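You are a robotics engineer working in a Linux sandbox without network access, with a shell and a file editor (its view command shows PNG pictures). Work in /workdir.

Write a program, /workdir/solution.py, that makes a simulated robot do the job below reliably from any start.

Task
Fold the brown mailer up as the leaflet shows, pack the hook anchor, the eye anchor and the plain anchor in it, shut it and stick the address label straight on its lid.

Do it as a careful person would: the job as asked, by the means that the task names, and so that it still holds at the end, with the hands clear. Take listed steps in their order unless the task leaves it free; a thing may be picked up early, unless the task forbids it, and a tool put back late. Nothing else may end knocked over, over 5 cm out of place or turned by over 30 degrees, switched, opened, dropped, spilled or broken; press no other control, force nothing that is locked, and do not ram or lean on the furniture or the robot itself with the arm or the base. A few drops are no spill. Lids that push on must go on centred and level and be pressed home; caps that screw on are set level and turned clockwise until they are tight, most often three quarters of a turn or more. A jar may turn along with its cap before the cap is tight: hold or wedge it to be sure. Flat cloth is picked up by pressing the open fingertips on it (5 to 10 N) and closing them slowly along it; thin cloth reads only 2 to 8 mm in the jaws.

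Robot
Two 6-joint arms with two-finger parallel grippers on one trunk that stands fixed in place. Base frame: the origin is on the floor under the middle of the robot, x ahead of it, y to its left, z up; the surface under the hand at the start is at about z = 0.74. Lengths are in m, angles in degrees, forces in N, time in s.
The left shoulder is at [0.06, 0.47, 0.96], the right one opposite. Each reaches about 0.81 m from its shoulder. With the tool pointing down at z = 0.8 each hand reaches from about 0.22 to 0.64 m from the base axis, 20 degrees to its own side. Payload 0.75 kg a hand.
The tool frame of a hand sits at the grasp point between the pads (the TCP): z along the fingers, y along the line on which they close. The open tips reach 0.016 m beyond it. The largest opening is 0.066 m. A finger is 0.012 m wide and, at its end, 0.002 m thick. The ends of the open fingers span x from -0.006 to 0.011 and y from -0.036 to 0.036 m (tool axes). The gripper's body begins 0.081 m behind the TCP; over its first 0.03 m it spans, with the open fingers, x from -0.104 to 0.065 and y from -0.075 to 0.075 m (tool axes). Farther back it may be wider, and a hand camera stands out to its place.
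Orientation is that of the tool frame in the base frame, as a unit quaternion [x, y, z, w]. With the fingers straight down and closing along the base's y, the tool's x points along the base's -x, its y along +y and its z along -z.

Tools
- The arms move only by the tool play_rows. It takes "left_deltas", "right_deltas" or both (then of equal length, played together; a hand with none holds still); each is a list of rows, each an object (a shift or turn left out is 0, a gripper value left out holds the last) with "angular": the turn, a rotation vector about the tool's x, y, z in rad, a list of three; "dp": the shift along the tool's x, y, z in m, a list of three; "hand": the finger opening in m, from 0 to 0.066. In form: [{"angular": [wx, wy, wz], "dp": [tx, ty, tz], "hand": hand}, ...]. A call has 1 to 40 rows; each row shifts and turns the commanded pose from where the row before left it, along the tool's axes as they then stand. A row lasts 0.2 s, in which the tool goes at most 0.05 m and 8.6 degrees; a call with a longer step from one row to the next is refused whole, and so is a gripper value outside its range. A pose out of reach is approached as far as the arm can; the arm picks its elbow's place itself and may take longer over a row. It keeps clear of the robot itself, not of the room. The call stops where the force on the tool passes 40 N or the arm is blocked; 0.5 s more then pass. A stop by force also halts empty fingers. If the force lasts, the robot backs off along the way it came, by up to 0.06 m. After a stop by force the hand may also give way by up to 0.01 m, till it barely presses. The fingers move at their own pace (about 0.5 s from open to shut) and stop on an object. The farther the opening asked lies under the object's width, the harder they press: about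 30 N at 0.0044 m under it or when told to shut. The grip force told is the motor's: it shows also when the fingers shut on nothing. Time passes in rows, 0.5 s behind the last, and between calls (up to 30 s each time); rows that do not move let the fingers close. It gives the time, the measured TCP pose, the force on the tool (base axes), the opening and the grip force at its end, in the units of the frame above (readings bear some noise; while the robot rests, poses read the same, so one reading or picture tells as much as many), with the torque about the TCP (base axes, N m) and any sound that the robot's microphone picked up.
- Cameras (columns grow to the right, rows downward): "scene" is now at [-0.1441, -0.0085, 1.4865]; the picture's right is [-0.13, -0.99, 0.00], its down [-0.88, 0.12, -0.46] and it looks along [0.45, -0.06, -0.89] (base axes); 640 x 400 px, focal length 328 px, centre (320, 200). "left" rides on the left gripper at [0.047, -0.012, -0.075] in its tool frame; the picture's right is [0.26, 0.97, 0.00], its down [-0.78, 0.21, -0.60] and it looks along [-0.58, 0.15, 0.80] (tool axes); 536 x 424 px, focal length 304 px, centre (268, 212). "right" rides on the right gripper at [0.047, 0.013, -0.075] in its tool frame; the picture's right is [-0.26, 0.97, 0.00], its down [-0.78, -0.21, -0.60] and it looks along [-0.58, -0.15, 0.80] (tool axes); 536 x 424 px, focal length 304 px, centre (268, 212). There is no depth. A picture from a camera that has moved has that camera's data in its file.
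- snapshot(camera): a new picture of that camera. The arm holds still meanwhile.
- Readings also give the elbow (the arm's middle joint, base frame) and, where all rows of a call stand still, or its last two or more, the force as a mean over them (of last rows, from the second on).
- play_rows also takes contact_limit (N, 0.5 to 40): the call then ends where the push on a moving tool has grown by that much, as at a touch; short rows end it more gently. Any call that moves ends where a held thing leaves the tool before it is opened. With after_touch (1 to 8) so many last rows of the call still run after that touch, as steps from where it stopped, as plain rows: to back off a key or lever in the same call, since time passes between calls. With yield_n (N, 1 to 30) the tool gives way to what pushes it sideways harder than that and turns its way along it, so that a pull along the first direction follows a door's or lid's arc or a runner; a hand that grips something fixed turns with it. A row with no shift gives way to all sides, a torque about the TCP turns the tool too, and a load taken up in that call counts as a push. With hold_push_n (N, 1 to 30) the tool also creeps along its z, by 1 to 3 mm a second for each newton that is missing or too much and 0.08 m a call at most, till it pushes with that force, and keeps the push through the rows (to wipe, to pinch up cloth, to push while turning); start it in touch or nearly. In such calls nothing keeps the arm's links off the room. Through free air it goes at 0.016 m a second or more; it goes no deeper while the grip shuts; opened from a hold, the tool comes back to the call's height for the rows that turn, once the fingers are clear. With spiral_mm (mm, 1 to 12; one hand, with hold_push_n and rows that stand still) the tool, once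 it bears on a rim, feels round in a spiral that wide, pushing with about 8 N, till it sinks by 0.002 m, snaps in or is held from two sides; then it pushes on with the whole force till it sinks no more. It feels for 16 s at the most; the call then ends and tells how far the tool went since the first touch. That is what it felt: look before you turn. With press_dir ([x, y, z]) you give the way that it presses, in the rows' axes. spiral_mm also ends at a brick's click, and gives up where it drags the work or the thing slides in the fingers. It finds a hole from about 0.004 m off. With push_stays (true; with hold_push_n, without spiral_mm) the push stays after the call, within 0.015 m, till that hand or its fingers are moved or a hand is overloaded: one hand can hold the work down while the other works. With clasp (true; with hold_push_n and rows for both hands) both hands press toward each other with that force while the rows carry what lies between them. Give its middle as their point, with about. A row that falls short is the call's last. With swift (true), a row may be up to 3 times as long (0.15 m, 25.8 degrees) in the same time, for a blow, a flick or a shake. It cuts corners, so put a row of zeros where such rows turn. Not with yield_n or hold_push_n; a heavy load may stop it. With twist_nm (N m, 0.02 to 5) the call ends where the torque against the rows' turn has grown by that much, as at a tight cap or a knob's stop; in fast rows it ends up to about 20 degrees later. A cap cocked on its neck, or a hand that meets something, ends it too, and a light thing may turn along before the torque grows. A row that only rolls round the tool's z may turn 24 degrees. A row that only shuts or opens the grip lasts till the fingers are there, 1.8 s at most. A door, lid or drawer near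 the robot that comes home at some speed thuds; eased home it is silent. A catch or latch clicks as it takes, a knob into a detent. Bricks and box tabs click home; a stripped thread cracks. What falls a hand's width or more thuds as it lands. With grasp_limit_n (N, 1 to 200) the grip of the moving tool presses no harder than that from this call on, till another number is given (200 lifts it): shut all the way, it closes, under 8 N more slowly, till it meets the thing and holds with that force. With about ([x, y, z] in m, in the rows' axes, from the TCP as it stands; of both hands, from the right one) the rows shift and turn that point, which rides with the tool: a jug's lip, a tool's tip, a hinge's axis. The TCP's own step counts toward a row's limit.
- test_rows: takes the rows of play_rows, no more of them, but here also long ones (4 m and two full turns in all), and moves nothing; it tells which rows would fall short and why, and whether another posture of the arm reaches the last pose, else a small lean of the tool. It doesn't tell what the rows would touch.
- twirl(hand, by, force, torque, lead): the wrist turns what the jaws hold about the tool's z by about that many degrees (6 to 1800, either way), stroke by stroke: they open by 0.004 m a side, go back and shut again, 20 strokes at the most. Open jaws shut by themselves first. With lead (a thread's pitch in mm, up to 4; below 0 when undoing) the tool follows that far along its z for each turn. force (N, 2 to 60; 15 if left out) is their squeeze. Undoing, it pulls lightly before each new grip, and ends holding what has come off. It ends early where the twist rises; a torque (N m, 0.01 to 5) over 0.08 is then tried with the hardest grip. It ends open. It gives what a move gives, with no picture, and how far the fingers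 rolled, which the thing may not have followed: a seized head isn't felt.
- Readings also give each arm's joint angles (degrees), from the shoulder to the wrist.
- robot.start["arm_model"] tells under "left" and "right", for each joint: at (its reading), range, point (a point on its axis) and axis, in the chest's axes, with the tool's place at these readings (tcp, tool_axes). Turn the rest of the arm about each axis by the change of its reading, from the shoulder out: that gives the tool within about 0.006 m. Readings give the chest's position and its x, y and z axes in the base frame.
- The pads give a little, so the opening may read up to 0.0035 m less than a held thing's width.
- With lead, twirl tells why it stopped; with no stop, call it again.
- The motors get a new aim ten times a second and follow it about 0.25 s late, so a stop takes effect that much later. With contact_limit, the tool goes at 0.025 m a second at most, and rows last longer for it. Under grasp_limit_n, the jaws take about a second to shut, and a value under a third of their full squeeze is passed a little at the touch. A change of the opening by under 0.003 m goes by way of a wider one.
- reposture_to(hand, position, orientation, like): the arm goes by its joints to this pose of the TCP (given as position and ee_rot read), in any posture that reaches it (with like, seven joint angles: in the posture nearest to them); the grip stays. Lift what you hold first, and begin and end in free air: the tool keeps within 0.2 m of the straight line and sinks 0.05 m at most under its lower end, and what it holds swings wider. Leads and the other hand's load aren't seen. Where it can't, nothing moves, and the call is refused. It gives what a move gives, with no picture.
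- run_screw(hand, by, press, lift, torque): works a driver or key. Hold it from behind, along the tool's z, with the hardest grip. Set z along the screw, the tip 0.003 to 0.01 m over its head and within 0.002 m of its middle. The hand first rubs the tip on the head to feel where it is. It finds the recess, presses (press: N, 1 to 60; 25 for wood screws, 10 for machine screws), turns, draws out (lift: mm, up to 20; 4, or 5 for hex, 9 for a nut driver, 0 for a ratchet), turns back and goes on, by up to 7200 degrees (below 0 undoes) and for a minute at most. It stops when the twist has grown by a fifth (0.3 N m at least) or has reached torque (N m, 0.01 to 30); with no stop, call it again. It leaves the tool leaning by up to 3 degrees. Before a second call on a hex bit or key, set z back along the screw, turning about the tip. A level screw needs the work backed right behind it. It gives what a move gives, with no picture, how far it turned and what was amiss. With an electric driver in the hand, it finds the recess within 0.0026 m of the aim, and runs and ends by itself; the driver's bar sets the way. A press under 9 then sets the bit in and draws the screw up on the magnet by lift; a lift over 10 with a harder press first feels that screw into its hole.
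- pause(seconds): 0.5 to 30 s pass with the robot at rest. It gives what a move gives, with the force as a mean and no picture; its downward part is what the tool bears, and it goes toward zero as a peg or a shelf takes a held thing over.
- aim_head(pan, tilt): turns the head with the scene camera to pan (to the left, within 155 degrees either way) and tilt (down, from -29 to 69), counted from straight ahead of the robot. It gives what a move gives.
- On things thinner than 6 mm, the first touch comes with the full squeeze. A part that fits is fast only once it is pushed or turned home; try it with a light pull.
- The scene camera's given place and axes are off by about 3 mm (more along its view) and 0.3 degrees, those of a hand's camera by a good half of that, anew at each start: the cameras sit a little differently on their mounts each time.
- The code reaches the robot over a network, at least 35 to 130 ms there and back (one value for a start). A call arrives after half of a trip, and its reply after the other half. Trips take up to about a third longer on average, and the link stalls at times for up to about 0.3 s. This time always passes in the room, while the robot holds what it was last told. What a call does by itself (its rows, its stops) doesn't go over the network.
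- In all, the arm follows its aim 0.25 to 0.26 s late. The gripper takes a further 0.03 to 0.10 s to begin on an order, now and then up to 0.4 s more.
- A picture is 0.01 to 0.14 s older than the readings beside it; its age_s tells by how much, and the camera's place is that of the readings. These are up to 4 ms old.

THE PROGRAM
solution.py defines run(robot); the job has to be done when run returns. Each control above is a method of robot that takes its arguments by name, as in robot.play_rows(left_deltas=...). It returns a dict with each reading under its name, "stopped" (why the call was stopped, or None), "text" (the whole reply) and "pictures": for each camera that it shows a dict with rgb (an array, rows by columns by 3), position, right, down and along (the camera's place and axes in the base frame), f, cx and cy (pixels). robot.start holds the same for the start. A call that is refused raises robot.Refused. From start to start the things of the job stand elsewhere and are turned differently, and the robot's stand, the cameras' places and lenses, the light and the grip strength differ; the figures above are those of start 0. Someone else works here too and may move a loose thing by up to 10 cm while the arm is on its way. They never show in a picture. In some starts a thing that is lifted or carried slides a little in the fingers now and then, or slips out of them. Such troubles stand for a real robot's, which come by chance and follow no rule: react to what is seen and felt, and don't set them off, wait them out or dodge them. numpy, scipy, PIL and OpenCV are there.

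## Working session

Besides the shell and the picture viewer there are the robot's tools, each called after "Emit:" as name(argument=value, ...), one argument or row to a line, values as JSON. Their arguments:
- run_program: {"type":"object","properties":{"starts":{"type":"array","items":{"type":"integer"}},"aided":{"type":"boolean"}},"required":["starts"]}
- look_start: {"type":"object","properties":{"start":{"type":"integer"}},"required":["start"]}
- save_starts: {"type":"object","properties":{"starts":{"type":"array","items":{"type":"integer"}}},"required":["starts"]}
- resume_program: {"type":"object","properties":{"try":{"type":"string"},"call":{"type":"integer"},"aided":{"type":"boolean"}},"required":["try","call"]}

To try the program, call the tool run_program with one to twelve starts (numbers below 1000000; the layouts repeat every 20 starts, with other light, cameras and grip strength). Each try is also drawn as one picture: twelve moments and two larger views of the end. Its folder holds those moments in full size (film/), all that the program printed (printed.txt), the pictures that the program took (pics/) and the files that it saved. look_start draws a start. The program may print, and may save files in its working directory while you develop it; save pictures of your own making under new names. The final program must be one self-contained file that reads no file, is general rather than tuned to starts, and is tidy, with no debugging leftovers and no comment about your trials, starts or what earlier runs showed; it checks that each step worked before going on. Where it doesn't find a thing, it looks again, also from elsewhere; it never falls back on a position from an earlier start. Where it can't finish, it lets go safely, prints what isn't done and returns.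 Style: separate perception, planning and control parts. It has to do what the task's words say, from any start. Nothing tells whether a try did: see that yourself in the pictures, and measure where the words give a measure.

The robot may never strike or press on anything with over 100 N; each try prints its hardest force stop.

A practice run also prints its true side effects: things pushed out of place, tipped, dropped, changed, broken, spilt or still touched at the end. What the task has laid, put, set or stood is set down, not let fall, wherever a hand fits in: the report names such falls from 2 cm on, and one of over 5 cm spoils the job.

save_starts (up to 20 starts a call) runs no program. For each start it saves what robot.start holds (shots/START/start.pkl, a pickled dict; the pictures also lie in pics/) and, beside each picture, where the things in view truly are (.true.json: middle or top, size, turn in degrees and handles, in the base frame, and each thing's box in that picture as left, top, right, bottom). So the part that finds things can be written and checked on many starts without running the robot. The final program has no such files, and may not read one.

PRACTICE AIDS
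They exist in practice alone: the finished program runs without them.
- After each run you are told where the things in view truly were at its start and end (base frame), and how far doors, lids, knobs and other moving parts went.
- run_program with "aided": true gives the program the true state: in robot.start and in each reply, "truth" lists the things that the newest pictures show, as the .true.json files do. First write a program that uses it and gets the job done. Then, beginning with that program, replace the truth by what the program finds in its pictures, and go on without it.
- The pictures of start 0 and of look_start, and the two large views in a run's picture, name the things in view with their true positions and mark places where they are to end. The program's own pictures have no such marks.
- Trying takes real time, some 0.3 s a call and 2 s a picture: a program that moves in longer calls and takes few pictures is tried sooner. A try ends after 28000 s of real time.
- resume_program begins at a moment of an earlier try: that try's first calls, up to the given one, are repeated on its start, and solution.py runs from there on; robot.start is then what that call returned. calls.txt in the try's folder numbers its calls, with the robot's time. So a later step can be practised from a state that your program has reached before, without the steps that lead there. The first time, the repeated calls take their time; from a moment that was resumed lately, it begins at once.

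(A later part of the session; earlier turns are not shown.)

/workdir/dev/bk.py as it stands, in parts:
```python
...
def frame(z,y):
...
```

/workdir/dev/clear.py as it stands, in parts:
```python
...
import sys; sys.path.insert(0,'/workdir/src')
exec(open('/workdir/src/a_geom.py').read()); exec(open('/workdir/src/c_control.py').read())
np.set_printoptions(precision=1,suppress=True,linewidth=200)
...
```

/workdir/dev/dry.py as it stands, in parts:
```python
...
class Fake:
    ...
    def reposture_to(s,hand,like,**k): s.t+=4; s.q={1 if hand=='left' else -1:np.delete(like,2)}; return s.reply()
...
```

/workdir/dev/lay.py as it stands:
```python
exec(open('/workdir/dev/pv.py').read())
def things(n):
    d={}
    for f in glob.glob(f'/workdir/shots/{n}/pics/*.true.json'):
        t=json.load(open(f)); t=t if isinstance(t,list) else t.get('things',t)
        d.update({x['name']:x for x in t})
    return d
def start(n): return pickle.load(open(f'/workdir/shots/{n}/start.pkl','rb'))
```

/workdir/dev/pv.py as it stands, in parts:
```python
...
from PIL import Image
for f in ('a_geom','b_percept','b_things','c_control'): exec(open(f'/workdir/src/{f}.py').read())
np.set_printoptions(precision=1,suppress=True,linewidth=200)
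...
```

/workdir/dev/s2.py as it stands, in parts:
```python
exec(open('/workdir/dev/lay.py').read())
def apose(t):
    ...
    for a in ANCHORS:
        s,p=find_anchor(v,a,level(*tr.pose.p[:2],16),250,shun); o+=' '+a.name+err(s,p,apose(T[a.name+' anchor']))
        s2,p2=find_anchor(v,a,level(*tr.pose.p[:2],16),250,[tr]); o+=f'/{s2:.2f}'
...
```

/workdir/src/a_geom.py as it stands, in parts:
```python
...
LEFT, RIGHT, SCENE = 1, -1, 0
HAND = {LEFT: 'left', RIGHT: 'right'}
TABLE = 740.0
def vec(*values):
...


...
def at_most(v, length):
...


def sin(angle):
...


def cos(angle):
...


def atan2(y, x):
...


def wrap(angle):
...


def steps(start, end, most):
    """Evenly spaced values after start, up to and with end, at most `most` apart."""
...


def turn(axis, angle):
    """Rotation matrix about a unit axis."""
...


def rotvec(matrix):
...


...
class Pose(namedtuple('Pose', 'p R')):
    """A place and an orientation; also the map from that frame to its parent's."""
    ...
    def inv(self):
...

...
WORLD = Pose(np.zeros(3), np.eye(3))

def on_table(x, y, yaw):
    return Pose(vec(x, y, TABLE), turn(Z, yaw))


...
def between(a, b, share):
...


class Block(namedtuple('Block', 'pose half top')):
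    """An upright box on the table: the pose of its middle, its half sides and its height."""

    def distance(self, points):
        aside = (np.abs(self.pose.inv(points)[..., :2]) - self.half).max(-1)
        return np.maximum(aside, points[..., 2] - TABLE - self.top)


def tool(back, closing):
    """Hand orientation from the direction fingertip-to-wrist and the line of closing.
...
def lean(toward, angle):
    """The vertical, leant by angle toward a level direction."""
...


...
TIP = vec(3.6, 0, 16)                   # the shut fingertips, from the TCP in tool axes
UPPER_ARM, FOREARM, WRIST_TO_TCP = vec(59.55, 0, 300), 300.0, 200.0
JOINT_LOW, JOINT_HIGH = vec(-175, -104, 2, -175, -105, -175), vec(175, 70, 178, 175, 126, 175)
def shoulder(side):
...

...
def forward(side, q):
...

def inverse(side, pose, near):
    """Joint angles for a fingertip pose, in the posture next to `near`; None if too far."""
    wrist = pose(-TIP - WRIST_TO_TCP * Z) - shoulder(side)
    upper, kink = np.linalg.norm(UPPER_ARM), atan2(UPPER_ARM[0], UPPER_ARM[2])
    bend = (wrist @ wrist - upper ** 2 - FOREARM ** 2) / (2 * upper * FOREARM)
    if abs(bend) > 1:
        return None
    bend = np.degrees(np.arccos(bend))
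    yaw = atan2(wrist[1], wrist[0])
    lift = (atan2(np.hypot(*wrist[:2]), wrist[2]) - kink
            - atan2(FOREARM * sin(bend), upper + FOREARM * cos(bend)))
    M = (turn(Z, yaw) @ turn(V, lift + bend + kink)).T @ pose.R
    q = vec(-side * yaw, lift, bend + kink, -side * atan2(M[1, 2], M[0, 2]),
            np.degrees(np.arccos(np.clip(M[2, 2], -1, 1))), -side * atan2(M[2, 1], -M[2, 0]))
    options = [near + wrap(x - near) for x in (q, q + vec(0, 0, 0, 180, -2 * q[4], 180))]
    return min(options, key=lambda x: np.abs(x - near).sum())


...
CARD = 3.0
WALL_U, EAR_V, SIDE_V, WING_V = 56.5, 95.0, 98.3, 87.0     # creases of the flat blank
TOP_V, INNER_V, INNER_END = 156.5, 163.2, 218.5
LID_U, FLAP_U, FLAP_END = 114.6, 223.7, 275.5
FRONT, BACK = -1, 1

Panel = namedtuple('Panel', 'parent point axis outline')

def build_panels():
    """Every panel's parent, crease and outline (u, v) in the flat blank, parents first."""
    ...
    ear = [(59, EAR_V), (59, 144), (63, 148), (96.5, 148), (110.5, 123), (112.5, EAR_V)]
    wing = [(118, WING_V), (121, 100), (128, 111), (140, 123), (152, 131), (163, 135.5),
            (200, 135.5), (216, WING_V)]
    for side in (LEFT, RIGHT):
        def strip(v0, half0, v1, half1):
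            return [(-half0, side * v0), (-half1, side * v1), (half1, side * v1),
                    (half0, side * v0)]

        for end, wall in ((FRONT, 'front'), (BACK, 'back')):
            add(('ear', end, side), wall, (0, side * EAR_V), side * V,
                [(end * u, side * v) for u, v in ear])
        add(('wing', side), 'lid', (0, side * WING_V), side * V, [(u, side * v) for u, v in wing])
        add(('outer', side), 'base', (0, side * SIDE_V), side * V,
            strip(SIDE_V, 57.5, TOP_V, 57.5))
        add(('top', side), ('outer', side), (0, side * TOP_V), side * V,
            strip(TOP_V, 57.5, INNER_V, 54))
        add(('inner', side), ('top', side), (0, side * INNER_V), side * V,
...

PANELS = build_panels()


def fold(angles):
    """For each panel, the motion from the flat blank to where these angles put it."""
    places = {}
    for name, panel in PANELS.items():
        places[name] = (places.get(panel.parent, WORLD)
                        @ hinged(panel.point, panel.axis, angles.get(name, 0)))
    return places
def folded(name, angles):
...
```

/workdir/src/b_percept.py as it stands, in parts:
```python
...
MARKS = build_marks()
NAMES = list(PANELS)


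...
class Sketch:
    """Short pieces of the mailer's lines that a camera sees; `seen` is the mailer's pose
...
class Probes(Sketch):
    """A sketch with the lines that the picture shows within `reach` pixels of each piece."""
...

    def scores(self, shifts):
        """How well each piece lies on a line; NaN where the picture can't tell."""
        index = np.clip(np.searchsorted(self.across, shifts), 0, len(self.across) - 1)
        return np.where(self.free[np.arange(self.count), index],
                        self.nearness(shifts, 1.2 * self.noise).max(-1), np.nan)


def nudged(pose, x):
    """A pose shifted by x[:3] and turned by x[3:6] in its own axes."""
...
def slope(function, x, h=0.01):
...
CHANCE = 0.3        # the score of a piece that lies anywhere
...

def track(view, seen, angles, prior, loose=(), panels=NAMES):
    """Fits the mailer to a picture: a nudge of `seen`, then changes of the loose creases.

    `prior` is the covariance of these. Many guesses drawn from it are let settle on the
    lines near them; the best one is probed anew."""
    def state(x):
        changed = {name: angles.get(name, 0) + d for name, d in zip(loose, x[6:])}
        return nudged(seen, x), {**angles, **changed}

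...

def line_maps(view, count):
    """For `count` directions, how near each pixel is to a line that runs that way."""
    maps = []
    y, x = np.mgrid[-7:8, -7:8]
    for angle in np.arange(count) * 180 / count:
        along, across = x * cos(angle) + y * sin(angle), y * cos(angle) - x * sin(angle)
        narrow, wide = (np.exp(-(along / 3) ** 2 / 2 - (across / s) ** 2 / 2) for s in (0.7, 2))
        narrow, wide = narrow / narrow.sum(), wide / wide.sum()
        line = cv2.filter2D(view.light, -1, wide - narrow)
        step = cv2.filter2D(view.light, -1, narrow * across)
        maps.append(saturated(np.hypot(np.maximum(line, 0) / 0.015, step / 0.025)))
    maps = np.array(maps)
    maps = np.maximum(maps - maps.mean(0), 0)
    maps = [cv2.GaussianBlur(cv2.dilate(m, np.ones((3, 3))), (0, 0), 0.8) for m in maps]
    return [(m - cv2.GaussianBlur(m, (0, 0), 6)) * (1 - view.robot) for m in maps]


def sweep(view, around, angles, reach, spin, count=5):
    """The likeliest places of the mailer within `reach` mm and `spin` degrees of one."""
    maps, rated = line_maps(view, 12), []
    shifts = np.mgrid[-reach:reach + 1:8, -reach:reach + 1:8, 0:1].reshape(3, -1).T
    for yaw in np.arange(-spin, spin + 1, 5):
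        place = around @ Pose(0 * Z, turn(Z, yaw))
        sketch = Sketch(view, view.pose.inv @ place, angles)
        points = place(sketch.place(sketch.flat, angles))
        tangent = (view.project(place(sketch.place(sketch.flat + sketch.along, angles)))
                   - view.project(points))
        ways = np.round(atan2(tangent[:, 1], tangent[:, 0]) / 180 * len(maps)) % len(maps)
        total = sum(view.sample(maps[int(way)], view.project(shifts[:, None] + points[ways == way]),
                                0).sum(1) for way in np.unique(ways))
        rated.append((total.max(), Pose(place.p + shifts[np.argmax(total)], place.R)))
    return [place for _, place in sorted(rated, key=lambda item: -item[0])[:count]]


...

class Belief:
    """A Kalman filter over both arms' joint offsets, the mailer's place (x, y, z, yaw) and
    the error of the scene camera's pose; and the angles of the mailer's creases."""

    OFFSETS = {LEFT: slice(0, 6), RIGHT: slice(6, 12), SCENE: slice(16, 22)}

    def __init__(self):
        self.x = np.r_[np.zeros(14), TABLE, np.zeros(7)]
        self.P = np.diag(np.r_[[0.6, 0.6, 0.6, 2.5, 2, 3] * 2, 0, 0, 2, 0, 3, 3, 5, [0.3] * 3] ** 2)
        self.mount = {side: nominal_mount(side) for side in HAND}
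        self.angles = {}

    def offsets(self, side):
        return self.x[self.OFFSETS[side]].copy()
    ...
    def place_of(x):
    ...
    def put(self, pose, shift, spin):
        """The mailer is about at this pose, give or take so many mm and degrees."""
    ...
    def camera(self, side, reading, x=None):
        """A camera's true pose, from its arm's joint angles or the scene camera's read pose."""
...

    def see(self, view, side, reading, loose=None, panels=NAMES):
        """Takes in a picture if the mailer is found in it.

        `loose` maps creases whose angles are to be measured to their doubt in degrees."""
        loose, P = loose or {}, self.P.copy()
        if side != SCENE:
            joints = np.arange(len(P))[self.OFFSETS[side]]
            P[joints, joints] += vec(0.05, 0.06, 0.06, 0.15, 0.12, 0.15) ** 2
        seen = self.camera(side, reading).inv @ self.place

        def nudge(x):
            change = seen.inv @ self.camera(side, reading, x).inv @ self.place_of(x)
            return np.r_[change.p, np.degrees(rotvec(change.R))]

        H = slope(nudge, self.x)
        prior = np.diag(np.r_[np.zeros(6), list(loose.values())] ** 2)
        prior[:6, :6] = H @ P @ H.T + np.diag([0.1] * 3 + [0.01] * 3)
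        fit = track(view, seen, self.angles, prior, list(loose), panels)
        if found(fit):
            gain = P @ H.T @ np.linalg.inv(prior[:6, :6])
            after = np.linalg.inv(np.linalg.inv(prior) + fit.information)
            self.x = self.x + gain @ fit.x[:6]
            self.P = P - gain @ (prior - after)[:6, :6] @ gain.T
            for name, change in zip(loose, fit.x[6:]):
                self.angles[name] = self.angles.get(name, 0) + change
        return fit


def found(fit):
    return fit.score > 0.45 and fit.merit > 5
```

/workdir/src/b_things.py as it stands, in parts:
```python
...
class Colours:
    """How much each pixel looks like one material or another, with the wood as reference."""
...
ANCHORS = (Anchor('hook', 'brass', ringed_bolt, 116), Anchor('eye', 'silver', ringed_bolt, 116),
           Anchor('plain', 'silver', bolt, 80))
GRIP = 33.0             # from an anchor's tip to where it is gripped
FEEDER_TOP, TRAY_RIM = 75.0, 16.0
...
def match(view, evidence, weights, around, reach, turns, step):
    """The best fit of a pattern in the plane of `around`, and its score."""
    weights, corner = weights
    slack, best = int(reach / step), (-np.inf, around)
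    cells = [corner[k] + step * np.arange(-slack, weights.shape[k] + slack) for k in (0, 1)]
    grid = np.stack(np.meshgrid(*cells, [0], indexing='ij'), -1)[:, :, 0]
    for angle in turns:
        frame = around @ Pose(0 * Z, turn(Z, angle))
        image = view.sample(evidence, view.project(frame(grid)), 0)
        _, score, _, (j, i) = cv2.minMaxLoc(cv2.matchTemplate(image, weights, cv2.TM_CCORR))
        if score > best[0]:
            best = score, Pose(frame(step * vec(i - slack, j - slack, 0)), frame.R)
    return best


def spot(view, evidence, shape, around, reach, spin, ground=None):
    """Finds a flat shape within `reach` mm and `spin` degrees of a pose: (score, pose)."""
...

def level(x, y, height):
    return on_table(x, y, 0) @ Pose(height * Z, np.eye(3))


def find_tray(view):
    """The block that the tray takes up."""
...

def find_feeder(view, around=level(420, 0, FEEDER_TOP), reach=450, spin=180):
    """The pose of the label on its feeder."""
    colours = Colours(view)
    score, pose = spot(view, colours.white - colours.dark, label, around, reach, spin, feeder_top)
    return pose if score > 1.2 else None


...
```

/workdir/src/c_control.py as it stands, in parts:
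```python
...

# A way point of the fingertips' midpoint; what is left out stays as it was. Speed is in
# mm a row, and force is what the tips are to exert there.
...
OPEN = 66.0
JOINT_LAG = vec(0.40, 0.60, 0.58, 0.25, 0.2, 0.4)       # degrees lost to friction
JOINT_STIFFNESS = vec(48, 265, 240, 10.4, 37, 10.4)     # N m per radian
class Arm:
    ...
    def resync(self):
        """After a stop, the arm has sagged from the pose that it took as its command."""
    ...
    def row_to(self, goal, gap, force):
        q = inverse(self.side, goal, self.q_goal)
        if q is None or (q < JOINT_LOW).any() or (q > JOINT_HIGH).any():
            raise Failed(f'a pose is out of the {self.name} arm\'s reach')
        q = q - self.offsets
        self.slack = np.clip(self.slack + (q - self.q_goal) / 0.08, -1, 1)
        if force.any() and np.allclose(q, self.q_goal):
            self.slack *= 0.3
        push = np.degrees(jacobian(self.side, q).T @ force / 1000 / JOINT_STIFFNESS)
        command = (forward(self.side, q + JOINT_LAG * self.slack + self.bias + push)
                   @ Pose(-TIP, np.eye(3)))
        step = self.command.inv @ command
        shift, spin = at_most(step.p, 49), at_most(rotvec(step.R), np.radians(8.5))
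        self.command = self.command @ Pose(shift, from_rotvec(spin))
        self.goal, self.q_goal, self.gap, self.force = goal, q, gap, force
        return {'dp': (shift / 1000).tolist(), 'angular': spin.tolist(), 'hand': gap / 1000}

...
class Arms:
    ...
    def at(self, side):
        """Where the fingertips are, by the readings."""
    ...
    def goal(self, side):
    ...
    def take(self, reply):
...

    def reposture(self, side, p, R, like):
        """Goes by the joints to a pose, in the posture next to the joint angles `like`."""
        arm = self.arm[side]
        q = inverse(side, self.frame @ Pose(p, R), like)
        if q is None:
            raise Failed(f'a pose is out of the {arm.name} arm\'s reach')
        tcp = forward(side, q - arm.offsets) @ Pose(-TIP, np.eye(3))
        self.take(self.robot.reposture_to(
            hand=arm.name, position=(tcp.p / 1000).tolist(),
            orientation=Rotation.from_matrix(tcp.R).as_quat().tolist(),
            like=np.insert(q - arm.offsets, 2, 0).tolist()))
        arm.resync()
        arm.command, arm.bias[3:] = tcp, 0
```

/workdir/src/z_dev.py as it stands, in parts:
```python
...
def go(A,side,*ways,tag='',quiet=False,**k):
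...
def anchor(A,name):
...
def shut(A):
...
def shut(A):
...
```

```bash
cd /workdir && python3 - <<'E'
p='/workdir/src/a_geom.py'; s=open(p).read()
i=s.index('def inverse('); j=s.index('# ====',i)
s=s[:i]+'''def postures(side, pose):
    """Joint angles for a fingertip pose, by the sign of the wrist's bend; none if too far."""
    wrist = pose(-TIP - WRIST_TO_TCP * Z) - shoulder(side)
    upper, kink = np.linalg.norm(UPPER_ARM), atan2(UPPER_ARM[0], UPPER_ARM[2])
    bend = (wrist @ wrist - upper ** 2 - FOREARM ** 2) / (2 * upper * FOREARM)
    if abs(bend) > 1:
        return {}
    bend = np.degrees(np.arccos(bend))
    yaw = atan2(wrist[1], wrist[0])
    lift = (atan2(np.hypot(*wrist[:2]), wrist[2]) - kink
            - atan2(FOREARM * sin(bend), upper + FOREARM * cos(bend)))
    M = (turn(Z, yaw) @ turn(V, lift + bend + kink)).T @ pose.R
    q = vec(-side * yaw, lift, bend + kink, -side * atan2(M[1, 2], M[0, 2]),
            np.degrees(np.arccos(np.clip(M[2, 2], -1, 1))), -side * atan2(M[2, 1], -M[2, 0]))
    return {1: q, -1: wrap(q + vec(0, 0, 0, 180, -2 * q[4], 180))}


def allowed(q, margin=0):
    return q is not None and (q > JOINT_LOW + margin).all() and (q < JOINT_HIGH - margin).all()


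def inverse(side, pose, near):
    """Joint angles for a fingertip pose, in the posture next to `near`; None if too far."""
    options = [near + wrap(q - near) for q in postures(side, pose).values()]
    return min(options, key=lambda q: np.abs(q - near).sum(), default=None)


def follow(side, q, poses, margin=0):
    """The joint angles after going straight through the poses; None if the arm can't."""
    for pose in in_steps(poses, 30, 8):
        last, q = q, inverse(side, pose, q)
        if not allowed(q, margin) or np.abs(q - last).max() > 35:
            return None
    return q


def hand_points(gap):
    """Points all over a hand, from its fingertips."""
    slices = [(-5 - 0.36 * s, 5 + 0.36 * s, gap / 2 + 2 + 0.46 * s, s) for s in range(0, 61, 12)]
    slices += [(-34, 25, 75, 92), (-34, 25, 75, 122), (-106, -30, 35, 100), (-106, -30, 35, 150),
               (25, 60, 25, 80), (-34, 30, 45, 170)]
    return np.array([(x, y, -s) for low, high, half, s in slices
                     for x in np.linspace(low, high, 3) for y in np.linspace(-half, half, 5)])


'''+s[j:]
s=s.replace('''class Block(''','''def in_steps(poses, shift, spin):
    """Poses along a path, at most so many mm and degrees apart."""
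    result = list(poses[:1])
    for a, b in zip(poses, poses[1:]):
        count = max(np.linalg.norm(b.p - a.p) / shift,
                    np.degrees(np.linalg.norm(rotvec(a.R.T @ b.R))) / spin, 1e-6)
        result += [between(a, b, share) for share in steps(0, 1, 1 / count)]
    return result


class Block(''')
s=s.replace('''def on_table(x, y, yaw):
    return Pose(vec(x, y, TABLE), turn(Z, yaw))
''','''def planar(x, y, yaw=0, z=0):
    return Pose(vec(x, y, z), turn(Z, yaw))


def on_table(x, y, yaw=0, height=0):
    return planar(x, y, yaw, TABLE + height)
''')
open(p,'w').write(s)

p='/workdir/src/b_things.py'; s=open(p).read()
s=s.replace('''def level(x, y, height):
    return on_table(x, y, 0) @ Pose(height * Z, np.eye(3))


''','').replace("around=level(420, 0, FEEDER_TOP)","around=on_table(420, 0, 0, FEEDER_TOP)").replace("around @ Pose(0 * Z, turn(Z, angle))","around @ planar(0, 0, angle)")
s+='''

def find_label(view, planes, reach, spin):
    """The label's pose in the one of these planes where it fits best; None if in none."""
    white = Colours(view).white
    score, pose = max((spot(view, white, label, plane, reach, spin) for plane in planes),
                      key=lambda found: found[0])
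    return pose if score > 0.55 else None
'''
open(p,'w').write(s)

p='/workdir/src/b_percept.py'; s=open(p).read()
s=s.replace("around @ Pose(0 * Z, turn(Z, yaw))","around @ planar(0, 0, yaw)")
s=s.replace('''def line_maps(''','''def scan(view, seen, angles, name, panels):
    """The angle at which a crease puts these panels best on the picture's lines, or None."""
    merits = {}
    for angle in range(-15, 146, 5):
        probes = Probes(view, seen, {**angles, name: angle}, 10, panels)
        if probes.count:
            scores = probes.scores(np.zeros(probes.count), 2)
            merits[angle] = np.nansum(scores - 1.4 * CHANCE)
    best = max(merits, key=merits.get, default=None)
    return best if merits and merits[best] > 1.2 else None


def line_maps(''')
s=s.replace("def scores(self, shifts):","def scores(self, shifts, slack=1.2):").replace("1.2 * self.noise","slack * self.noise")
s=s.replace('''        self.angles = {}

''','''        self.angles = dict.fromkeys(NAMES, 0.0)
        self.doubts = dict.fromkeys(NAMES, 0.0)

''')
i=s.index("    def see(")
s=s[:i]+'''    def expect(self, name, angle, doubt):
        """A crease is about at this angle; with a doubt of UNKNOWN it may be anywhere."""
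        self.angles[name], self.doubts[name] = angle, doubt

    def known(self):
        """The panels whose places are known."""
        return [name for name in NAMES if all(self.doubts[n] < UNKNOWN for n in lineage(name))]

    def see(self, view, side, reading):
        """Takes in a picture; tells whether the mailer is found in it."""
        if not self.fit(view, side, reading):
            return False
        seen, before = self.camera(side, reading).inv @ self.place, self.known()
        for name in NAMES:
            if self.doubts[name] == UNKNOWN and PANELS[name].parent in self.known():
                self.doubts[name] = 4
                angle = scan(view, seen, self.angles, name,
                             [other for other in self.known() if name in lineage(other)])
                self.expect(name, *((self.angles[name], UNKNOWN) if angle is None else (angle, 4)))
        return self.known() == before or self.fit(view, side, reading)

    def fit(self, view, side, reading):
        loose = [name for name in self.known() if self.doubts[name] > 1]
        P = self.P.copy()
        if side != SCENE:
            joints = np.arange(len(P))[self.OFFSETS[side]]
            P[joints, joints] += vec(0.05, 0.06, 0.06, 0.15, 0.12, 0.15) ** 2
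        seen = self.camera(side, reading).inv @ self.place

        def nudge(x):
            change = seen.inv @ self.camera(side, reading, x).inv @ self.place_of(x)
            return np.r_[change.p, np.degrees(rotvec(change.R))]

        H = slope(nudge, self.x)
        prior = np.diag(np.r_[np.zeros(6), [self.doubts[name] for name in loose]] ** 2)
        prior[:6, :6] = H @ P @ H.T + np.diag([0.1] * 3 + [0.01] * 3)
        fit = track(view, seen, self.angles, prior, loose, self.known())
        if not found(fit):
            return False
        gain = P @ H.T @ np.linalg.inv(prior[:6, :6])
        after = np.linalg.inv(np.linalg.inv(prior) + fit.information)
        self.x = self.x + gain @ fit.x[:6]
        self.P = P - gain @ (prior - after)[:6, :6] @ gain.T
        for name, change, variance in zip(loose, fit.x[6:], np.diag(after)[6:]):
            self.expect(name, self.angles[name] + change, np.sqrt(variance))
        return True

    def search(self, view, around, reach, spin):
        """Looks for the mailer all around a pose, in the scene camera's picture."""
        reading, view.pose = view.pose, self.camera(SCENE, view.pose)
        fits = [(track(view, view.pose.inv @ place, self.angles, np.diag(vec(6, 6, 2, 0.3, 0.3, 3) ** 2),
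                       panels=self.known()), place)
                for place in sweep(view, around, self.angles, reach, spin, self.known())]
        fit, place = max(fits, key=lambda pair: pair[0].merit)
        view.pose = reading
        if not found(fit):
            return False
        self.put(nudged(place, fit.x), 8, 3)
        return self.see(view, SCENE, reading)
'''
s=s.replace('''def track(view''','''def found(fit):
    return fit.score > 0.55 and fit.merit > 5


def track(view''')
s=s.replace("def sweep(view, around, angles, reach, spin, count=5):","def sweep(view, around, angles, reach, spin, panels, count=4):").replace("Sketch(view, view.pose.inv @ place, angles)","Sketch(view, view.pose.inv @ place, angles, panels)")
s=s.replace('''class Belief:''','''UNKNOWN = 90


class Belief:''')
s=s.replace("NAMES = list(PANELS)\n","")
open(p,'w').write(s)

p='/workdir/src/a_geom.py'; s=open(p).read()
s=s.replace('''PANELS = build_panels()
''','''PANELS = build_panels()
NAMES = list(PANELS)
WALLS = {FRONT: 'front', BACK: 'back'}


def lineage(name):
    """A panel and those by which it hangs on the base."""
    return [] if name is None else [name] + lineage(PANELS[name].parent)
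''').replace("for end, wall in ((FRONT, 'front'), (BACK, 'back')):","for end, wall in WALLS.items():")
s=s.replace("WALLS = {FRONT: 'front', BACK: 'back'}\n","").replace("FRONT, BACK = -1, 1\n","FRONT, BACK = -1, 1\nWALLS = {FRONT: 'front', BACK: 'back'}\n")
open(p,'w').write(s)
E
cat > src/c_plan.py <<'E'


# ======================================================================================
# Planning: the hands' manoeuvres
# ======================================================================================

# A way point of the fingertips' midpoint; what is left out stays as it was. Speed is in
# mm a row, and force is what the tips are to exert there.
Way = namedtuple('Way', 'p R gap speed force', defaults=(None,) * 5)

# A manoeuvre of one hand, with the sign of its wrist's bend: the ways to where it looks,
# from there close to the work, of the work itself and away from it.
Plan = namedtuple('Plan', 'side wrist hover near work leave', defaults=((),) * 3)

OPEN = 66.0
LET_UP = Way(force=0 * Z)


def still(rows):
    return [Way()] * rows


def outward(side, tilt, roll, azimuth=0):
    """A hand that leans out to its own side, or by the azimuth toward the robot."""
    away = cos(azimuth) * side * V - sin(azimuth) * U
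    return turn(np.cross(Z, away), tilt) @ turn(Z, side * roll) @ tool(Z, side * U)


def astride(side, tilt, pitch=0):
    """A hand that closes across a side wall, with its housing away from the lid."""
    return turn(V, pitch) @ tool(lean(side * V, tilt), -V)


def plan_hold(side, u, v, tilt, closing=-V):
    """Holds the card down with the shut fingertips."""
    R = tool(lean(side * V, tilt), closing)
    return Plan(side, 1, [Way(vec(u, v, 95), R, 0)], [Way(vec(u, v, 20))],
                [Way(vec(u, v, 5), speed=5), Way(force=-18 * Z)],
                [LET_UP, Way(vec(u, v, 95), speed=20)])


def plan_nip(side, u, edge, angle, closing):
    """Bends up a flat edge: one fingertip stands on the card, the other presses on its rim."""
    out, heel, start = side * V, vec(u, side * (edge - 63), CARD), -2.6

    def way(tilt, span, height=0, **more):
        R = turn(np.cross(out, Z), tilt)
        return Way(heel + R @ out * span / 2 + height * Z, R @ tool(Z, closing), **more)

    return Plan(
        side, 1, [way(start, OPEN, 70, gap=OPEN), way(start, OPEN, 18)], [way(start, OPEN, 8)],
        [way(start, OPEN, 1, speed=3), Way(force=-15 * Z), way(start, 63, gap=54), *still(3),
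         *[way(tilt, 62.5) for tilt in steps(start, angle, 3)], *still(20)],
        [Way(gap=OPEN), Way(), LET_UP, way(angle, 72, 22, speed=8), way(angle / 2, 62, 75)])


def plan_ear_nip(end):
    return plan_nip(RIGHT, 80 * end, 148, 30, V)


def plan_side_nip(side):
    return plan_nip(side, -6, INNER_END, 38, -V)


# A wall's angle, its ear's, and the slant of the hand on the ear, while the wall is raised.
WALL_STATIONS = {
    FRONT: [(15, 45, 15), (30, 44, 25), (50, 32, 35), (70, 20, 45), (90, -4, 55), (110, -20, 55),
            (130, -28, 55), (156, -28, 55)],
    BACK: [(20, 42, 35), (35, 30, 35), (50, 18, 35), (70, 5, 35), (90, 0, 35), (110, -5, 35),
           (130, -15, 35), (140, -20, 35), (155, -28, 35)]}


def ear_grip(end, wall, ear, slant):
    place = folded(('ear', end, RIGHT), {WALLS[end]: wall, ('ear', end, RIGHT): ear})
    return place @ Pose(vec(80 * end, -118, CARD / 2), tool(end * sin(slant) * U - cos(slant) * V, Z))


def plan_ear_scoop(end):
    """Slips a finger under a wall's bent-up right ear, lifts the ear and pinches it."""
    first, gap = WALL_STATIONS[end][0], 36
    R = ear_grip(end, first[0] + (5 if end == BACK else 0), 45, first[2]).R

    def way(angle, radius, height=0, **more):
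        finger = turn(-U, angle) @ vec(0, -radius, height) + vec(80 * end, -EAR_V, CARD / 2)
        return Way(finger + R[:, 1] * gap / 2, R, **more)

    return Plan(
        RIGHT, -end, [way(0, 65, 90, gap=gap), way(0, 65, 14)], [way(0, 65, 5)],
        [way(0, 64, 2, speed=3), way(0, 48, 2, speed=3),
         *[way(angle, radius, -1.5, speed=6) for angle, radius in ((15, 45), (30, 38), (45, 24))],
         Way(ear_grip(end, 0, 48, 0).p, gap=4, speed=4), Way(*ear_grip(end, *first), 0, 4), *still(2)])


def plan_wall(end):
    """Swings a wall by its pinched ear so far over that it springs back to upright."""
    slant = WALL_STATIONS[end][-1][2]
    ways = [Way(*ear_grip(end, *station), speed=4) for station in WALL_STATIONS[end]]
    back = [Way(*ear_grip(end, wall, ear, slant), speed=6) for wall, ear in ((130, -20), (110, -10), (90, 0))]
    return Plan(RIGHT, -end, [ways[0]._replace(gap=0)], ways[1:3], ways[3:],
                back + [Way(gap=30), Way(), Way(back[-1].p - 50 * back[-1].R[:, 2], speed=10)])


def plan_ear(end, side):
    """Sweeps an ear into the box with the shut fingers, far enough for it to stay across."""
    angles = (-15, 30, 60, 90, 125, 150)
    table = {FRONT: ((5, 0, -5, -10, -10, -10), (40, 40, 40, 38, 35, 35), (24, 13, 6, 5, 6, 6)),
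             BACK: ((0, 0, 10, 10, 20, 25), (45, 45, 45, 45, 50, 50), (22, 11, 7, 5, 3, 4))}[end]

    def way(angle, speed):
        azimuth, tilt, behind = (np.interp(angle, angles, row) for row in table)
        swung = turn(Z, side * end * angle) @ vec(end * behind, side * 44, 16)
        return Way(vec(end * WALL_U, side * EAR_V, 0) + swung, outward(side, tilt, -60, azimuth),
                   speed=speed)

    start, out = way(-18, 9), side * V
    back = [way(angle, 15) for angle in (125, 100, 75, 60)]
    return Plan(
        side, -1, [Way(start.p + 30 * out + 80 * Z, start.R, OPEN), Way(start.p + 30 * out + 25 * Z)],
        [Way(start.p + 12 * out + 8 * Z, gap=0), Way(start.p)],
        [way(angle, 9) for angle in (0, 15, 30, 45, 60, 75, 90, 108, 125, 138, 150)],
        back + [Way(back[-1].p + 35 * out + 40 * Z), Way(vec(0, side * 190, 90))])


GRIP_U = -8             # where along a side wall it is handled


def finger_way(side, v, z, R, gap, speed=None, inner=False):
    """The way that puts the outer, or the inner, fingertip at a place across a side."""
    return Way(vec(GRIP_U, side * v, z) + (-1 if inner else 1) * side * R[:, 1] * gap / 2, R, gap, speed)


def plan_side_scoop(side):
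    """Slips a finger under a side's bent-up end and stands the whole side up."""
    R = astride(side, 33)

    def way(angle, radius, speed):
        return finger_way(side, SIDE_V + radius * cos(angle) + 1.5 * sin(angle),
                          1.5 + radius * sin(angle) - 1.5 * cos(angle), R, OPEN, speed)

    return Plan(
        side, -1, [finger_way(side, 230, z, R, OPEN) for z in (70, 25)],
        [finger_way(side, 228, 4, R, OPEN, 10)],
        [finger_way(side, 208, 4, R, OPEN, 4), way(8, 108, 6), way(15, 108, 6),
         *[way(angle, 106, 10) for angle in (25, 35, 45, 55, 65, 75, 83, 90)], *still(20)],
        [way(75, 106, 15), way(60, 106, 15), way(45, 106, 15), way(42, 135, 15)])


def plan_side_roll(side):
    """Rolls a side over the ears and down inside, and pinches its tabs home."""
    def way(v, z, tilt, gap, speed=6):
        R = outward(side, tilt, np.interp(v, (110, 205), (-90, -72)))
        return finger_way(side, v, z, R, gap, speed, inner=True)

    path = ((83, 98, 25, 52), (68, 88, 25, 52), (58, 76, 25, 54), (50, 62, 25, 57), (51, 45, 21, 54),
            (55, 28, 16, 50), (62, 19, 12, 43), (76, 22, 8, 28), (89, 30, 5, 12))
    return Plan(
        side, 1, [way(190, 140, 15, OPEN, 20), way(200, 110, 20, OPEN, 20)],
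        [way(215, 100, 22, 52, 20), way(205, 60, 22, 52, 20)],
        [*[way(101 + 120 * cos(a), 120 * sin(a) - 18, 25, 52, 10) for a in (42, 55, 65, 78, 90)],
         *[way(*station) for station in path],
         Way(vec(GRIP_U, side * 95, 30), astride(side, 5), 0), *still(2), Way(force=-8 * Z),
         Way(R=astride(side, 0)), Way(R=astride(side, -7)), Way()],
        [Way(gap=14, force=0 * Z), Way(R=astride(side, 0), gap=26),
         Way(vec(GRIP_U, side * 95, 90), speed=15)])


def plan_seat(side):
    """Presses a rolled side wall down on its top."""
    return Plan(side, 1, [Way(vec(GRIP_U, side * 95, 90), astride(side, 8), OPEN)],
                [Way(vec(GRIP_U, side * 92, 70), astride(side, 5), 3), Way()],
                [Way(vec(GRIP_U, side * 91, 61), speed=4), Way(force=-26 * Z), Way()],
                [LET_UP, Way(vec(GRIP_U, side * 95, 110))])


def plan_carry(side, path):
    """Pinches a rolled side wall and slides the mailer through poses in its own frame."""
    grip = Pose(vec(GRIP_U, side * 95, 34), astride(side, 0))
    return Plan(side, 1, [Way(grip.p + 56 * Z, grip.R, OPEN)],
                [Way(grip.p + 36 * Z, gap=26), Way(grip.p, speed=15)],
                [Way(gap=0), *still(2), *[Way(*pose @ grip, speed=12) for pose in path], Way()],
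                [Way(gap=26), Way(), Way(path[-1](grip.p + 56 * Z), speed=15)])


def plan_drag(side, path, facing):
    """Presses on the base and slides the mailer through poses in its own frame; `facing`
    is the robot's heading in that frame."""
    press = facing @ Pose(vec(-10, side * 80, CARD), astride(side, 20))
    points = [pose(press.p) for pose in [WORLD, *path]]
    ways = [Way(b, speed=8, force=-7 * Z + 3.5 * at_most(b - a, 1)) for a, b in zip(points, points[1:])]
    return Plan(side, 1, [Way(press.p + 90 * Z, press.R, 0)], [Way(press.p + 12 * Z)],
                [Way(press.p, speed=4), Way(force=-7 * Z), *ways, Way(), Way(force=-7 * Z)],
                [LET_UP, Way(points[-1] + 90 * Z, speed=20)])


def plan_pick(R, height):
    """Grips an anchor, in its own frame, whose axis lies at this height."""
    grip, back = vec(0, 0, max(height - 6, 3.5)), -R[:, 2]
    return Plan(RIGHT, 1, [Way(vec(25, 0, 100) + 30 * R[:, 0], R, OPEN)],
                [Way(grip + 35 * back, gap=36), Way(grip + 14 * back, speed=10)],
                [Way(grip, speed=4), Way(gap=0), *still(2)],
                [Way(grip + 20 * Z, speed=8), Way(grip + 80 * Z)])


# Where each anchor's middle is laid (u, v), and how far the hand leans from the lid for it.
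BERTHS = {'hook': (29, -8, 25), 'eye': (-14, -8, 0), 'plain': (8, 25, 13)}


def plan_put(anchor, closing, head):
    """Lays an anchor in the box, with its head toward the side `head`."""
    u, v, tilt = BERTHS[anchor.name]
    R, p = tool(lean(-U, tilt), closing), vec(u, v - head * (anchor.length / 2 - GRIP), 7)
    back = -R[:, 2]
    return Plan(RIGHT, 1, [Way(vec(-25, -260, 90), R), Way(vec(-25, -170, 90)), Way(p + 85 * back),
                           Way(p + 30 * back, speed=15)],
                [Way(p + 10 * back, speed=8)], [Way(p, speed=3), Way()],
                [Way(gap=24), Way(), Way(p + 40 * back, speed=10), Way(p + 95 * back),
                 Way(vec(-25, -170, 100)), Way(vec(-25, -260, 110))])


def lid_angles(tilt, wings=0, flap=0):
    """Crease angles with the lid tilted from upright toward shut."""
    back = np.interp(tilt, (-6, 5), (84, 90))
    return {'back': back, 'lid': tilt + 90 - back, 'flap': flap,
            ('wing', LEFT): wings, ('wing', RIGHT): wings}


def backed(pose, distance):
    return pose.p - distance * pose.R[:, 2]


def plan_wing_bend(side, tilt):
    """Pinches a wing of the lid and bends it in; the two hands take turns at going far."""
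    def grip(angle):
        return folded(('wing', side), lid_angles(tilt, angle)) @ Pose(
            vec(LID_U + 72, side * (WING_V + 28), CARD / 2), tool(cos(25) * U + sin(25) * side * V, -side * Z))

    angles = {LEFT: (20, 45, 50, 50, 50, 50, 85, 116, 116, 85, 58),
              RIGHT: (20, 50, 85, 116, 116, 85, 58, 58, 58, 58, 58)}[side]
    start = grip(0)
    return Plan(side, 1, [Way(backed(start, 60) + 20 * side * V, start.R, OPEN)],
                [Way(backed(start, 40), gap=40), Way(start.p, speed=15)],
                [Way(gap=0), *still(2), Way(force=-6 * Z), *[Way(*grip(a), speed=5) for a in angles]],
                [Way(gap=30, force=0 * Z), Way(), Way(backed(grip(58), 50), speed=15),
                 Way(vec(20, side * 200, 220), outward(side, 30, 0))])


def plan_flap(tilt):
    """Pinches the tuck flap and bends it, but no more than leaves it the spring that holds
    the lid shut."""
    def grip(angle):
        return folded('flap', lid_angles(tilt, 0, angle)) @ Pose(
            vec(FLAP_U + 24, -40, CARD / 2), tool(cos(25) * U - sin(25) * V, Z))

    start = grip(0)
    return Plan(RIGHT, 1, [Way(vec(40, -130, 240), start.R, OPEN), Way(backed(start, 42))],
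                [Way(start.p, gap=40, speed=15)],
                [Way(gap=0), *still(2), Way(force=-7 * Z),
                 *[Way(*grip(a), speed=5) for a in steps(0, 108, 15)], *still(20)],
                [*[Way(*grip(a), speed=8) for a in (90, 75, 58)], Way(gap=30, force=0 * Z), Way(),
                 Way(backed(grip(58), 45), speed=15), Way(vec(20, -200, 220), outward(RIGHT, 30, 0))])


def plan_wing_squeeze(side, tilt):
    """Squeezes a bent wing flat against the lid, so that it springs back to just past square."""
    def way(angle):
        places = fold(lid_angles(tilt, angle))
        point = places['lid'].inv(places['wing', side](vec(LID_U + 56, side * (WING_V + 34), -1)))
        gap = point[2] + np.interp(angle, (110, 150), (13, 2))
        hand = Pose(point - gap / 2 * Z, tool(cos(62) * U + sin(62) * side * V, -side * Z))
        return Way(*places['lid'] @ hand, gap, 5)

    start = way(55)
    return Plan(side, 1, [Way(vec(40, side * 180, 200), outward(side, 40, 0), OPEN),
                          Way(backed(start, 45), start.R)],
                [Way(backed(start, 15), gap=start.gap, speed=10)],
                [*map(way, (55, 65, 80, 95, 110, 130, 150, 165)), Way(gap=4), *still(15)],
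                [*map(way, (150, 130, 110, 90)), Way(backed(way(90), 40), speed=15),
                 Way(vec(20, side * 210, 200), outward(side, 30, 0))])


def plan_shut(tilt):
    """Swings the lid down with one finger behind it and one bending the flap in, then
    presses it home."""
    def hand(pitch):
        return turn(V, -pitch) @ tool(lean(-V, 18), -U)

    def cage(lid, flap, pitch, gap):
        point = folded('flap', lid_angles(lid, 0, flap))(vec(FLAP_U + 30, -10, 0))
        return Way(point - hand(pitch)[:, 1] * (gap / 2 + 1), hand(pitch), gap, 5)

    def press(lid, pitch, gap):
        point = folded('lid', lid_angles(lid))(vec(FLAP_U - 32, -10, 0))
        return Way(point + hand(pitch)[:, 1] * (gap / 2 + 1), hand(pitch), gap, 4)

    swing = ((tilt, 60, -4, 48), (5, 72, -4, 48), (15, 86, -4, 46), (25, 99, -4, 42), (35, 106, 0, 36),
             (50, 108, 10, 37), (60, 108, 18, 38), (66, 107, 22, 38), (71, 104, 24, 39))
    start, end = cage(*swing[0]), press(90, 0, 60)
    return Plan(RIGHT, 1, [Way(vec(50, -150, 225), hand(0), 48)],
                [start._replace(p=backed(start, 20), speed=25)],
                [*[cage(*station) for station in swing], press(72, 5, 45), press(76, 0, 60),
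                 press(82, 0, 60), end, Way(force=-10 * Z), Way()],
                [LET_UP, Way(end.p + 15 * Z, speed=4), Way(end.p + 50 * Z), Way(vec(-20, -190, 150))])


LID_TOP = 59.5
LABEL_SPOT = planar(0, -20)
LABEL_DIP, LABEL_AHEAD = 37, 27     # how a peeled label hangs, and its middle from the fingertips
SHOWN = vec(-14, -20, 125)          # where the fingertips hold it to be looked at


def dipping(angle):
    """A hand that points along x and down, and closes from above and below."""
    return tool(sin(angle) * Z - cos(angle) * U, -Z)


def plan_peel():
    """Pinches the label's free end, in the label's frame, and peels it up off the feeder."""
    return Plan(LEFT, -1, [Way(vec(-44, 0, 90), dipping(33), OPEN), Way(vec(-48, 0, 30))],
                [Way(vec(-43, 0, 16), gap=30, speed=10), Way(vec(-42, 0, 0), speed=8)],
                [Way(vec(-28, 0, 0), speed=5), Way(gap=0), *still(2)],
                [Way(vec(x, 0, z), speed=5) for x, z in ((-30, 12), (-36, 28), (-46, 48), (-60, 70))])


def plan_show():
    """The left hand holds the label over the lid, and the right hand's camera looks at it."""
    return (Plan(LEFT, -1, [Way(SHOWN + vec(0, 170, 15), dipping(32)), Way(SHOWN)]),
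            Plan(RIGHT, 1, [Way(vec(35, -55, 175), outward(RIGHT, 12, 0), OPEN)]))


def plan_lay(held):
    """Lays the label on the lid far end first; `held` is how it lies off in the fingers."""
    site = LABEL_SPOT @ held.inv
    R = site.R @ dipping(32)
    path = [site(vec(u, 0, z)) for u, z in ((-14, 110), (-14, 99), (-20, 88), (-24, 77), (-26, 67))]
    end = path[-1] - 4 * R[:, 1]
    return Plan(LEFT, -1, [Way(path[0] + 12 * Z, R)], [Way(path[0], speed=6)],
                [Way(p, speed=3) for p in path[1:]],
                [Way(end, gap=8), Way(), Way(end - 15 * site.R[:, 0], speed=3),
                 Way(end - 28 * site.R[:, 0] + 8 * Z, speed=3), Way(vec(-45, 60, 140)), Way(vec(-30, 200, 160))])


def dab(u, force):
    return [LET_UP, Way(LABEL_SPOT(vec(u, 0, LID_TOP + 6)), speed=10),
            Way(LABEL_SPOT(vec(u, 0, LID_TOP)), speed=4), Way(force=-force * Z), Way()]


def lifted(u):
    return [LET_UP, Way(LABEL_SPOT(vec(u, 0, LID_TOP + 7)), speed=7)]


def plan_tack():
    """Presses the laid part of the label on, and holds it while the other hand lets go."""
    R = outward(RIGHT, 38, 0, -15)
    return Plan(RIGHT, 1, [Way(LABEL_SPOT(vec(35, -50, 120)), R, 0)],
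                [Way(LABEL_SPOT(vec(25, 0, 75)), speed=15)],
                dab(25, 8) + lifted(25) + dab(2, 10), lifted(2) + [Way(LABEL_SPOT(vec(10, -20, 100)))])


def plan_smooth():
    """Presses the label on all over, from its far end."""
    work = []
    for gap in (10, 38):
        for u in steps(44, -35, 10):
            work += [Way(gap=gap), *dab(u, 11), *lifted(u)]
    return Plan(RIGHT, 1, [Way(LABEL_SPOT(vec(35, 0, 100)), astride(RIGHT, 0), 10)],
                [Way(LABEL_SPOT(vec(35, 0, 70)), speed=15)], work, [Way(vec(-20, -190, 150))])


# ======================================================================================
# Planning: where on the table the mailer is worked on
# ======================================================================================

MOUNTING_PLATE = Block(on_table(0, 0), vec(180, 700), 90)       # the robot's own


def stations(plan):
    """The fingertips' poses and gaps along a plan."""
    last, poses, gaps = Way(gap=0), [], []
    for way in (*plan.hover, *plan.near, *plan.work, *plan.leave):
        last = Way(*(old if new is None else new for old, new in zip(last, way)))
        if way.p is not None or way.R is not None:
            poses.append(Pose(last.p, last.R))
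            gaps.append(last.gap)
    return poses, gaps


def within_reach(plan, frame, margin=3):
    poses = [frame @ pose for pose in stations(plan)[0]]
    q = postures(plan.side, poses[0]).get(plan.wrist)
    return q is not None and follow(plan.side, q, poses, margin) is not None


def swept(plans):
    """Points that the hands pass through."""
    return np.vstack([pose(hand_points(gap)) for plan in plans for pose, gap in zip(*stations(plan))])


def card_points(angles):
    places = fold(angles)
    return np.vstack([places[name](np.linspace(a, b, 2 + int(np.linalg.norm(b - a) / 15)))
                      for name in NAMES for a, b, _ in MARKS[name]])


def clearance(points, obstacles):
    return min(obstacle.distance(points).min() for obstacle in obstacles)


def choose_site(here, wish, angles, plans, obstacles):
    """A place near the wished one with room and reach for the plans; None if here will do."""
    card, hands = card_points(angles), swept(plans)
    hands = np.unique(np.round(hands[hands[:, 2] < 110] / 3) * 3, axis=0)

    def cost(site):
        room = min(clearance(site(card), obstacles),
                   clearance(site(hands), [*obstacles, MOUNTING_PLATE]))
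        off = np.r_[(site.p - wish.p)[:2] / (30, 45), wrap(site.yaw - wish.yaw) / 10]
        return off @ off + (max(14 - room, 0) / 4) ** 2

    def fits(site):
        return all(within_reach(plan, site) for plan in plans)

    sites = sorted((on_table(wish.p[0] + x, wish.p[1] + y, wish.yaw + yaw) for x in range(-48, 49, 12)
                    for y in range(-72, 73, 8) for yaw in range(-20, 21, 5)), key=cost)
    best = next((site for site in sites[:150] if fits(site)), sites[0])
    return None if cost(here) < cost(best) + 1.5 and fits(here) else best


def choose_route(start, goal, angles, obstacles):
    """Poses by which the mailer slides to the goal: straight, or by a place to turn at."""
    card = card_points(angles)
    middle = planar(*(card.min(0) + card.max(0))[:2] * 0.3)

    def route(*via):
        poses = [pose @ middle for pose in (start, *via, goal)]
        return [pose @ middle.inv for pose in in_steps(poses, 25, 6)]

    def room(poses):
        return min(clearance(pose(card), obstacles) for pose in poses)

    enough = min(room([start, goal]) - 2, 8)
    if room(route()) >= enough:
        return route()
    pivots = [goal.p + vec(x, y, 0) for x in range(-30, 61, 30) for y in range(-90, 61, 30)]
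    routes = [route(Pose(p, start.R), Pose(p, goal.R)) for p in pivots]
    return max(routes, key=lambda poses: min(room(poses), enough) - 0.1 * len(poses))
E
python3 - <<'E'
p='/workdir/src/c_control.py'; s=open(p).read()
i=s.index("# A way point"); j=s.index("JOINT_LAG")
s=s[:i]+s[j:]
s=s.replace("if q is None or (q < JOINT_LOW).any() or (q > JOINT_HIGH).any():","if not allowed(q):")
i=s.index("    def reposture(")
s=s[:i]+'''    def reposture(self, side, q):
        """Goes by the joints to these true joint angles."""
        arm = self.arm[side]
        tcp = forward(side, q - arm.offsets) @ Pose(-TIP, np.eye(3))
        self.take(self.robot.reposture_to(
            hand=arm.name, position=(tcp.p / 1000).tolist(),
            orientation=Rotation.from_matrix(tcp.R).as_quat().tolist(),
            like=np.insert(q - arm.offsets, 2, 0).tolist()))
        arm.bias[3:] = 0
        arm.resync()
        arm.command = tcp

    def can_go(self, side, *poses, wrist=None):
        """Whether a hand can go straight through poses, ending with this bend of the wrist."""
        arm = self.arm[side]
        q = follow(side, arm.q_goal + arm.offsets, [arm.goal] + [self.frame @ pose for pose in poses])
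        return q is not None and wrist in (None, np.sign(q[4]))
'''
open(p,'w').write(s)
E
sed -i "s/('a_geom','b_percept','b_things','c_control')/('a_geom','b_percept','b_things','c_plan','c_control')/" dev/pv.py; sed -i 's/level(\*tr.pose.p\[:2\],16)/on_table(*tr.pose.p[:2],0,16)/g' dev/s2.py
cat >> dev/lay.py <<'E'
def apose(t):
    d=vec(cos(t['yaw']),sin(t['yaw']),0); return Pose(1000*vec(*t['centre'])+(33-500*t['size'][0])*d,turn(Z,t['yaw']))
def lpose(t): return Pose(1000*vec(*t['centre']),turn(Z,t['yaw']+90))
def obstacles(n):
    T=things(n); e=T['eye anchor']; tr=on_table(1000*e['centre'][0],1000*e['centre'][1],e['yaw'])@planar(-4,-1); L=lpose(T['address label'])
    return [Block(tr,vec(87,110),16),Block(tr,vec(62,85),36),Block(L@planar(31,0),vec(71,60),77)]
E
cat > dev/s3.py <<'E'
exec(open('/workdir/dev/lay.py').read())
UP={'front':87,'back':84}
def done(s): return {('outer',s):90,('top',s):86,('inner',s):94,('ear',1,s):90,('ear',-1,s):90}
walls=[plan_hold(LEFT,25,30,35),plan_hold(LEFT,5,20,20),plan_hold(LEFT,-20,204,10)]+[f(e) for e in WALLS for f in (plan_ear_nip,plan_ear_scoop,plan_wall)]
side=lambda s:[plan_hold(-s,-8,-s*30,20),plan_side_nip(s),plan_ear(BACK,s),plan_ear(FRONT,s),plan_side_scoop(s),plan_side_roll(s)]
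lid=[f(s,-6) for s in HAND for f in (plan_wing_bend,plan_wing_squeeze)]+[plan_flap(-6),plan_shut(-6),*plan_show(),plan_lay(WORLD),plan_tack(),plan_smooth(),*map(plan_seat,HAND)]+[plan_put(a,c,-1) for a in ANCHORS for c in (U,-U)]
ST=[('W',on_table(340,25),{},walls),('R',on_table(340,25),UP,side(RIGHT)),('L',on_table(345,-70),{**UP,**done(RIGHT)},side(LEFT)),('P',on_table(390,-25),{**UP,**done(RIGHT),**done(LEFT)},lid)]
if __name__=='__main__':
  if sys.argv[1]=='0':
    for k,w,a,P in ST: print(k,[int(within_reach(p,w)) for p in P])
  for n in range(int(sys.argv[1]),20,2):
    O=obstacles(n); o=f'{n}'; t=time.time()
    for k,w,a,P in ST:
        s=choose_site(on_table(900,0),w,a,P,O); H=s(swept(P)); C=s(card_points(a))
        o+=f' | {k}({s.p[0]:.0f},{s.p[1]:.0f},{s.yaw:.0f}){"" if all(within_reach(p,s) for p in P) else "!"} '+'/'.join('%d'%min(99,x) for x in (clearance(C,O),clearance(H,O[:2]),clearance(H,O[2:]),clearance(H,[MOUNTING_PLATE])))
    print(o,f'{time.time()-t:.0f}s',flush=True)
E
export OMP_NUM_THREADS=1; python3 - <<'E'
__name__='x'; exec(open('/workdir/dev/s3.py').read())
for k,w,a,P in ST: print(k,[int(within_reach(p,w)) for p in P])
E
```

```text
W [0, 1, 1, 1, 1, 1, 0, 1, 1]
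R [1, 1, 1, 1, 1, 1]
L [1, 1, 1, 1, 1, 1]
P [1, 1, 1, 1, 0, 1, 1, 1, 1, 1, 1, 1, 1, 1, 1, 1, 1, 1, 1]
```

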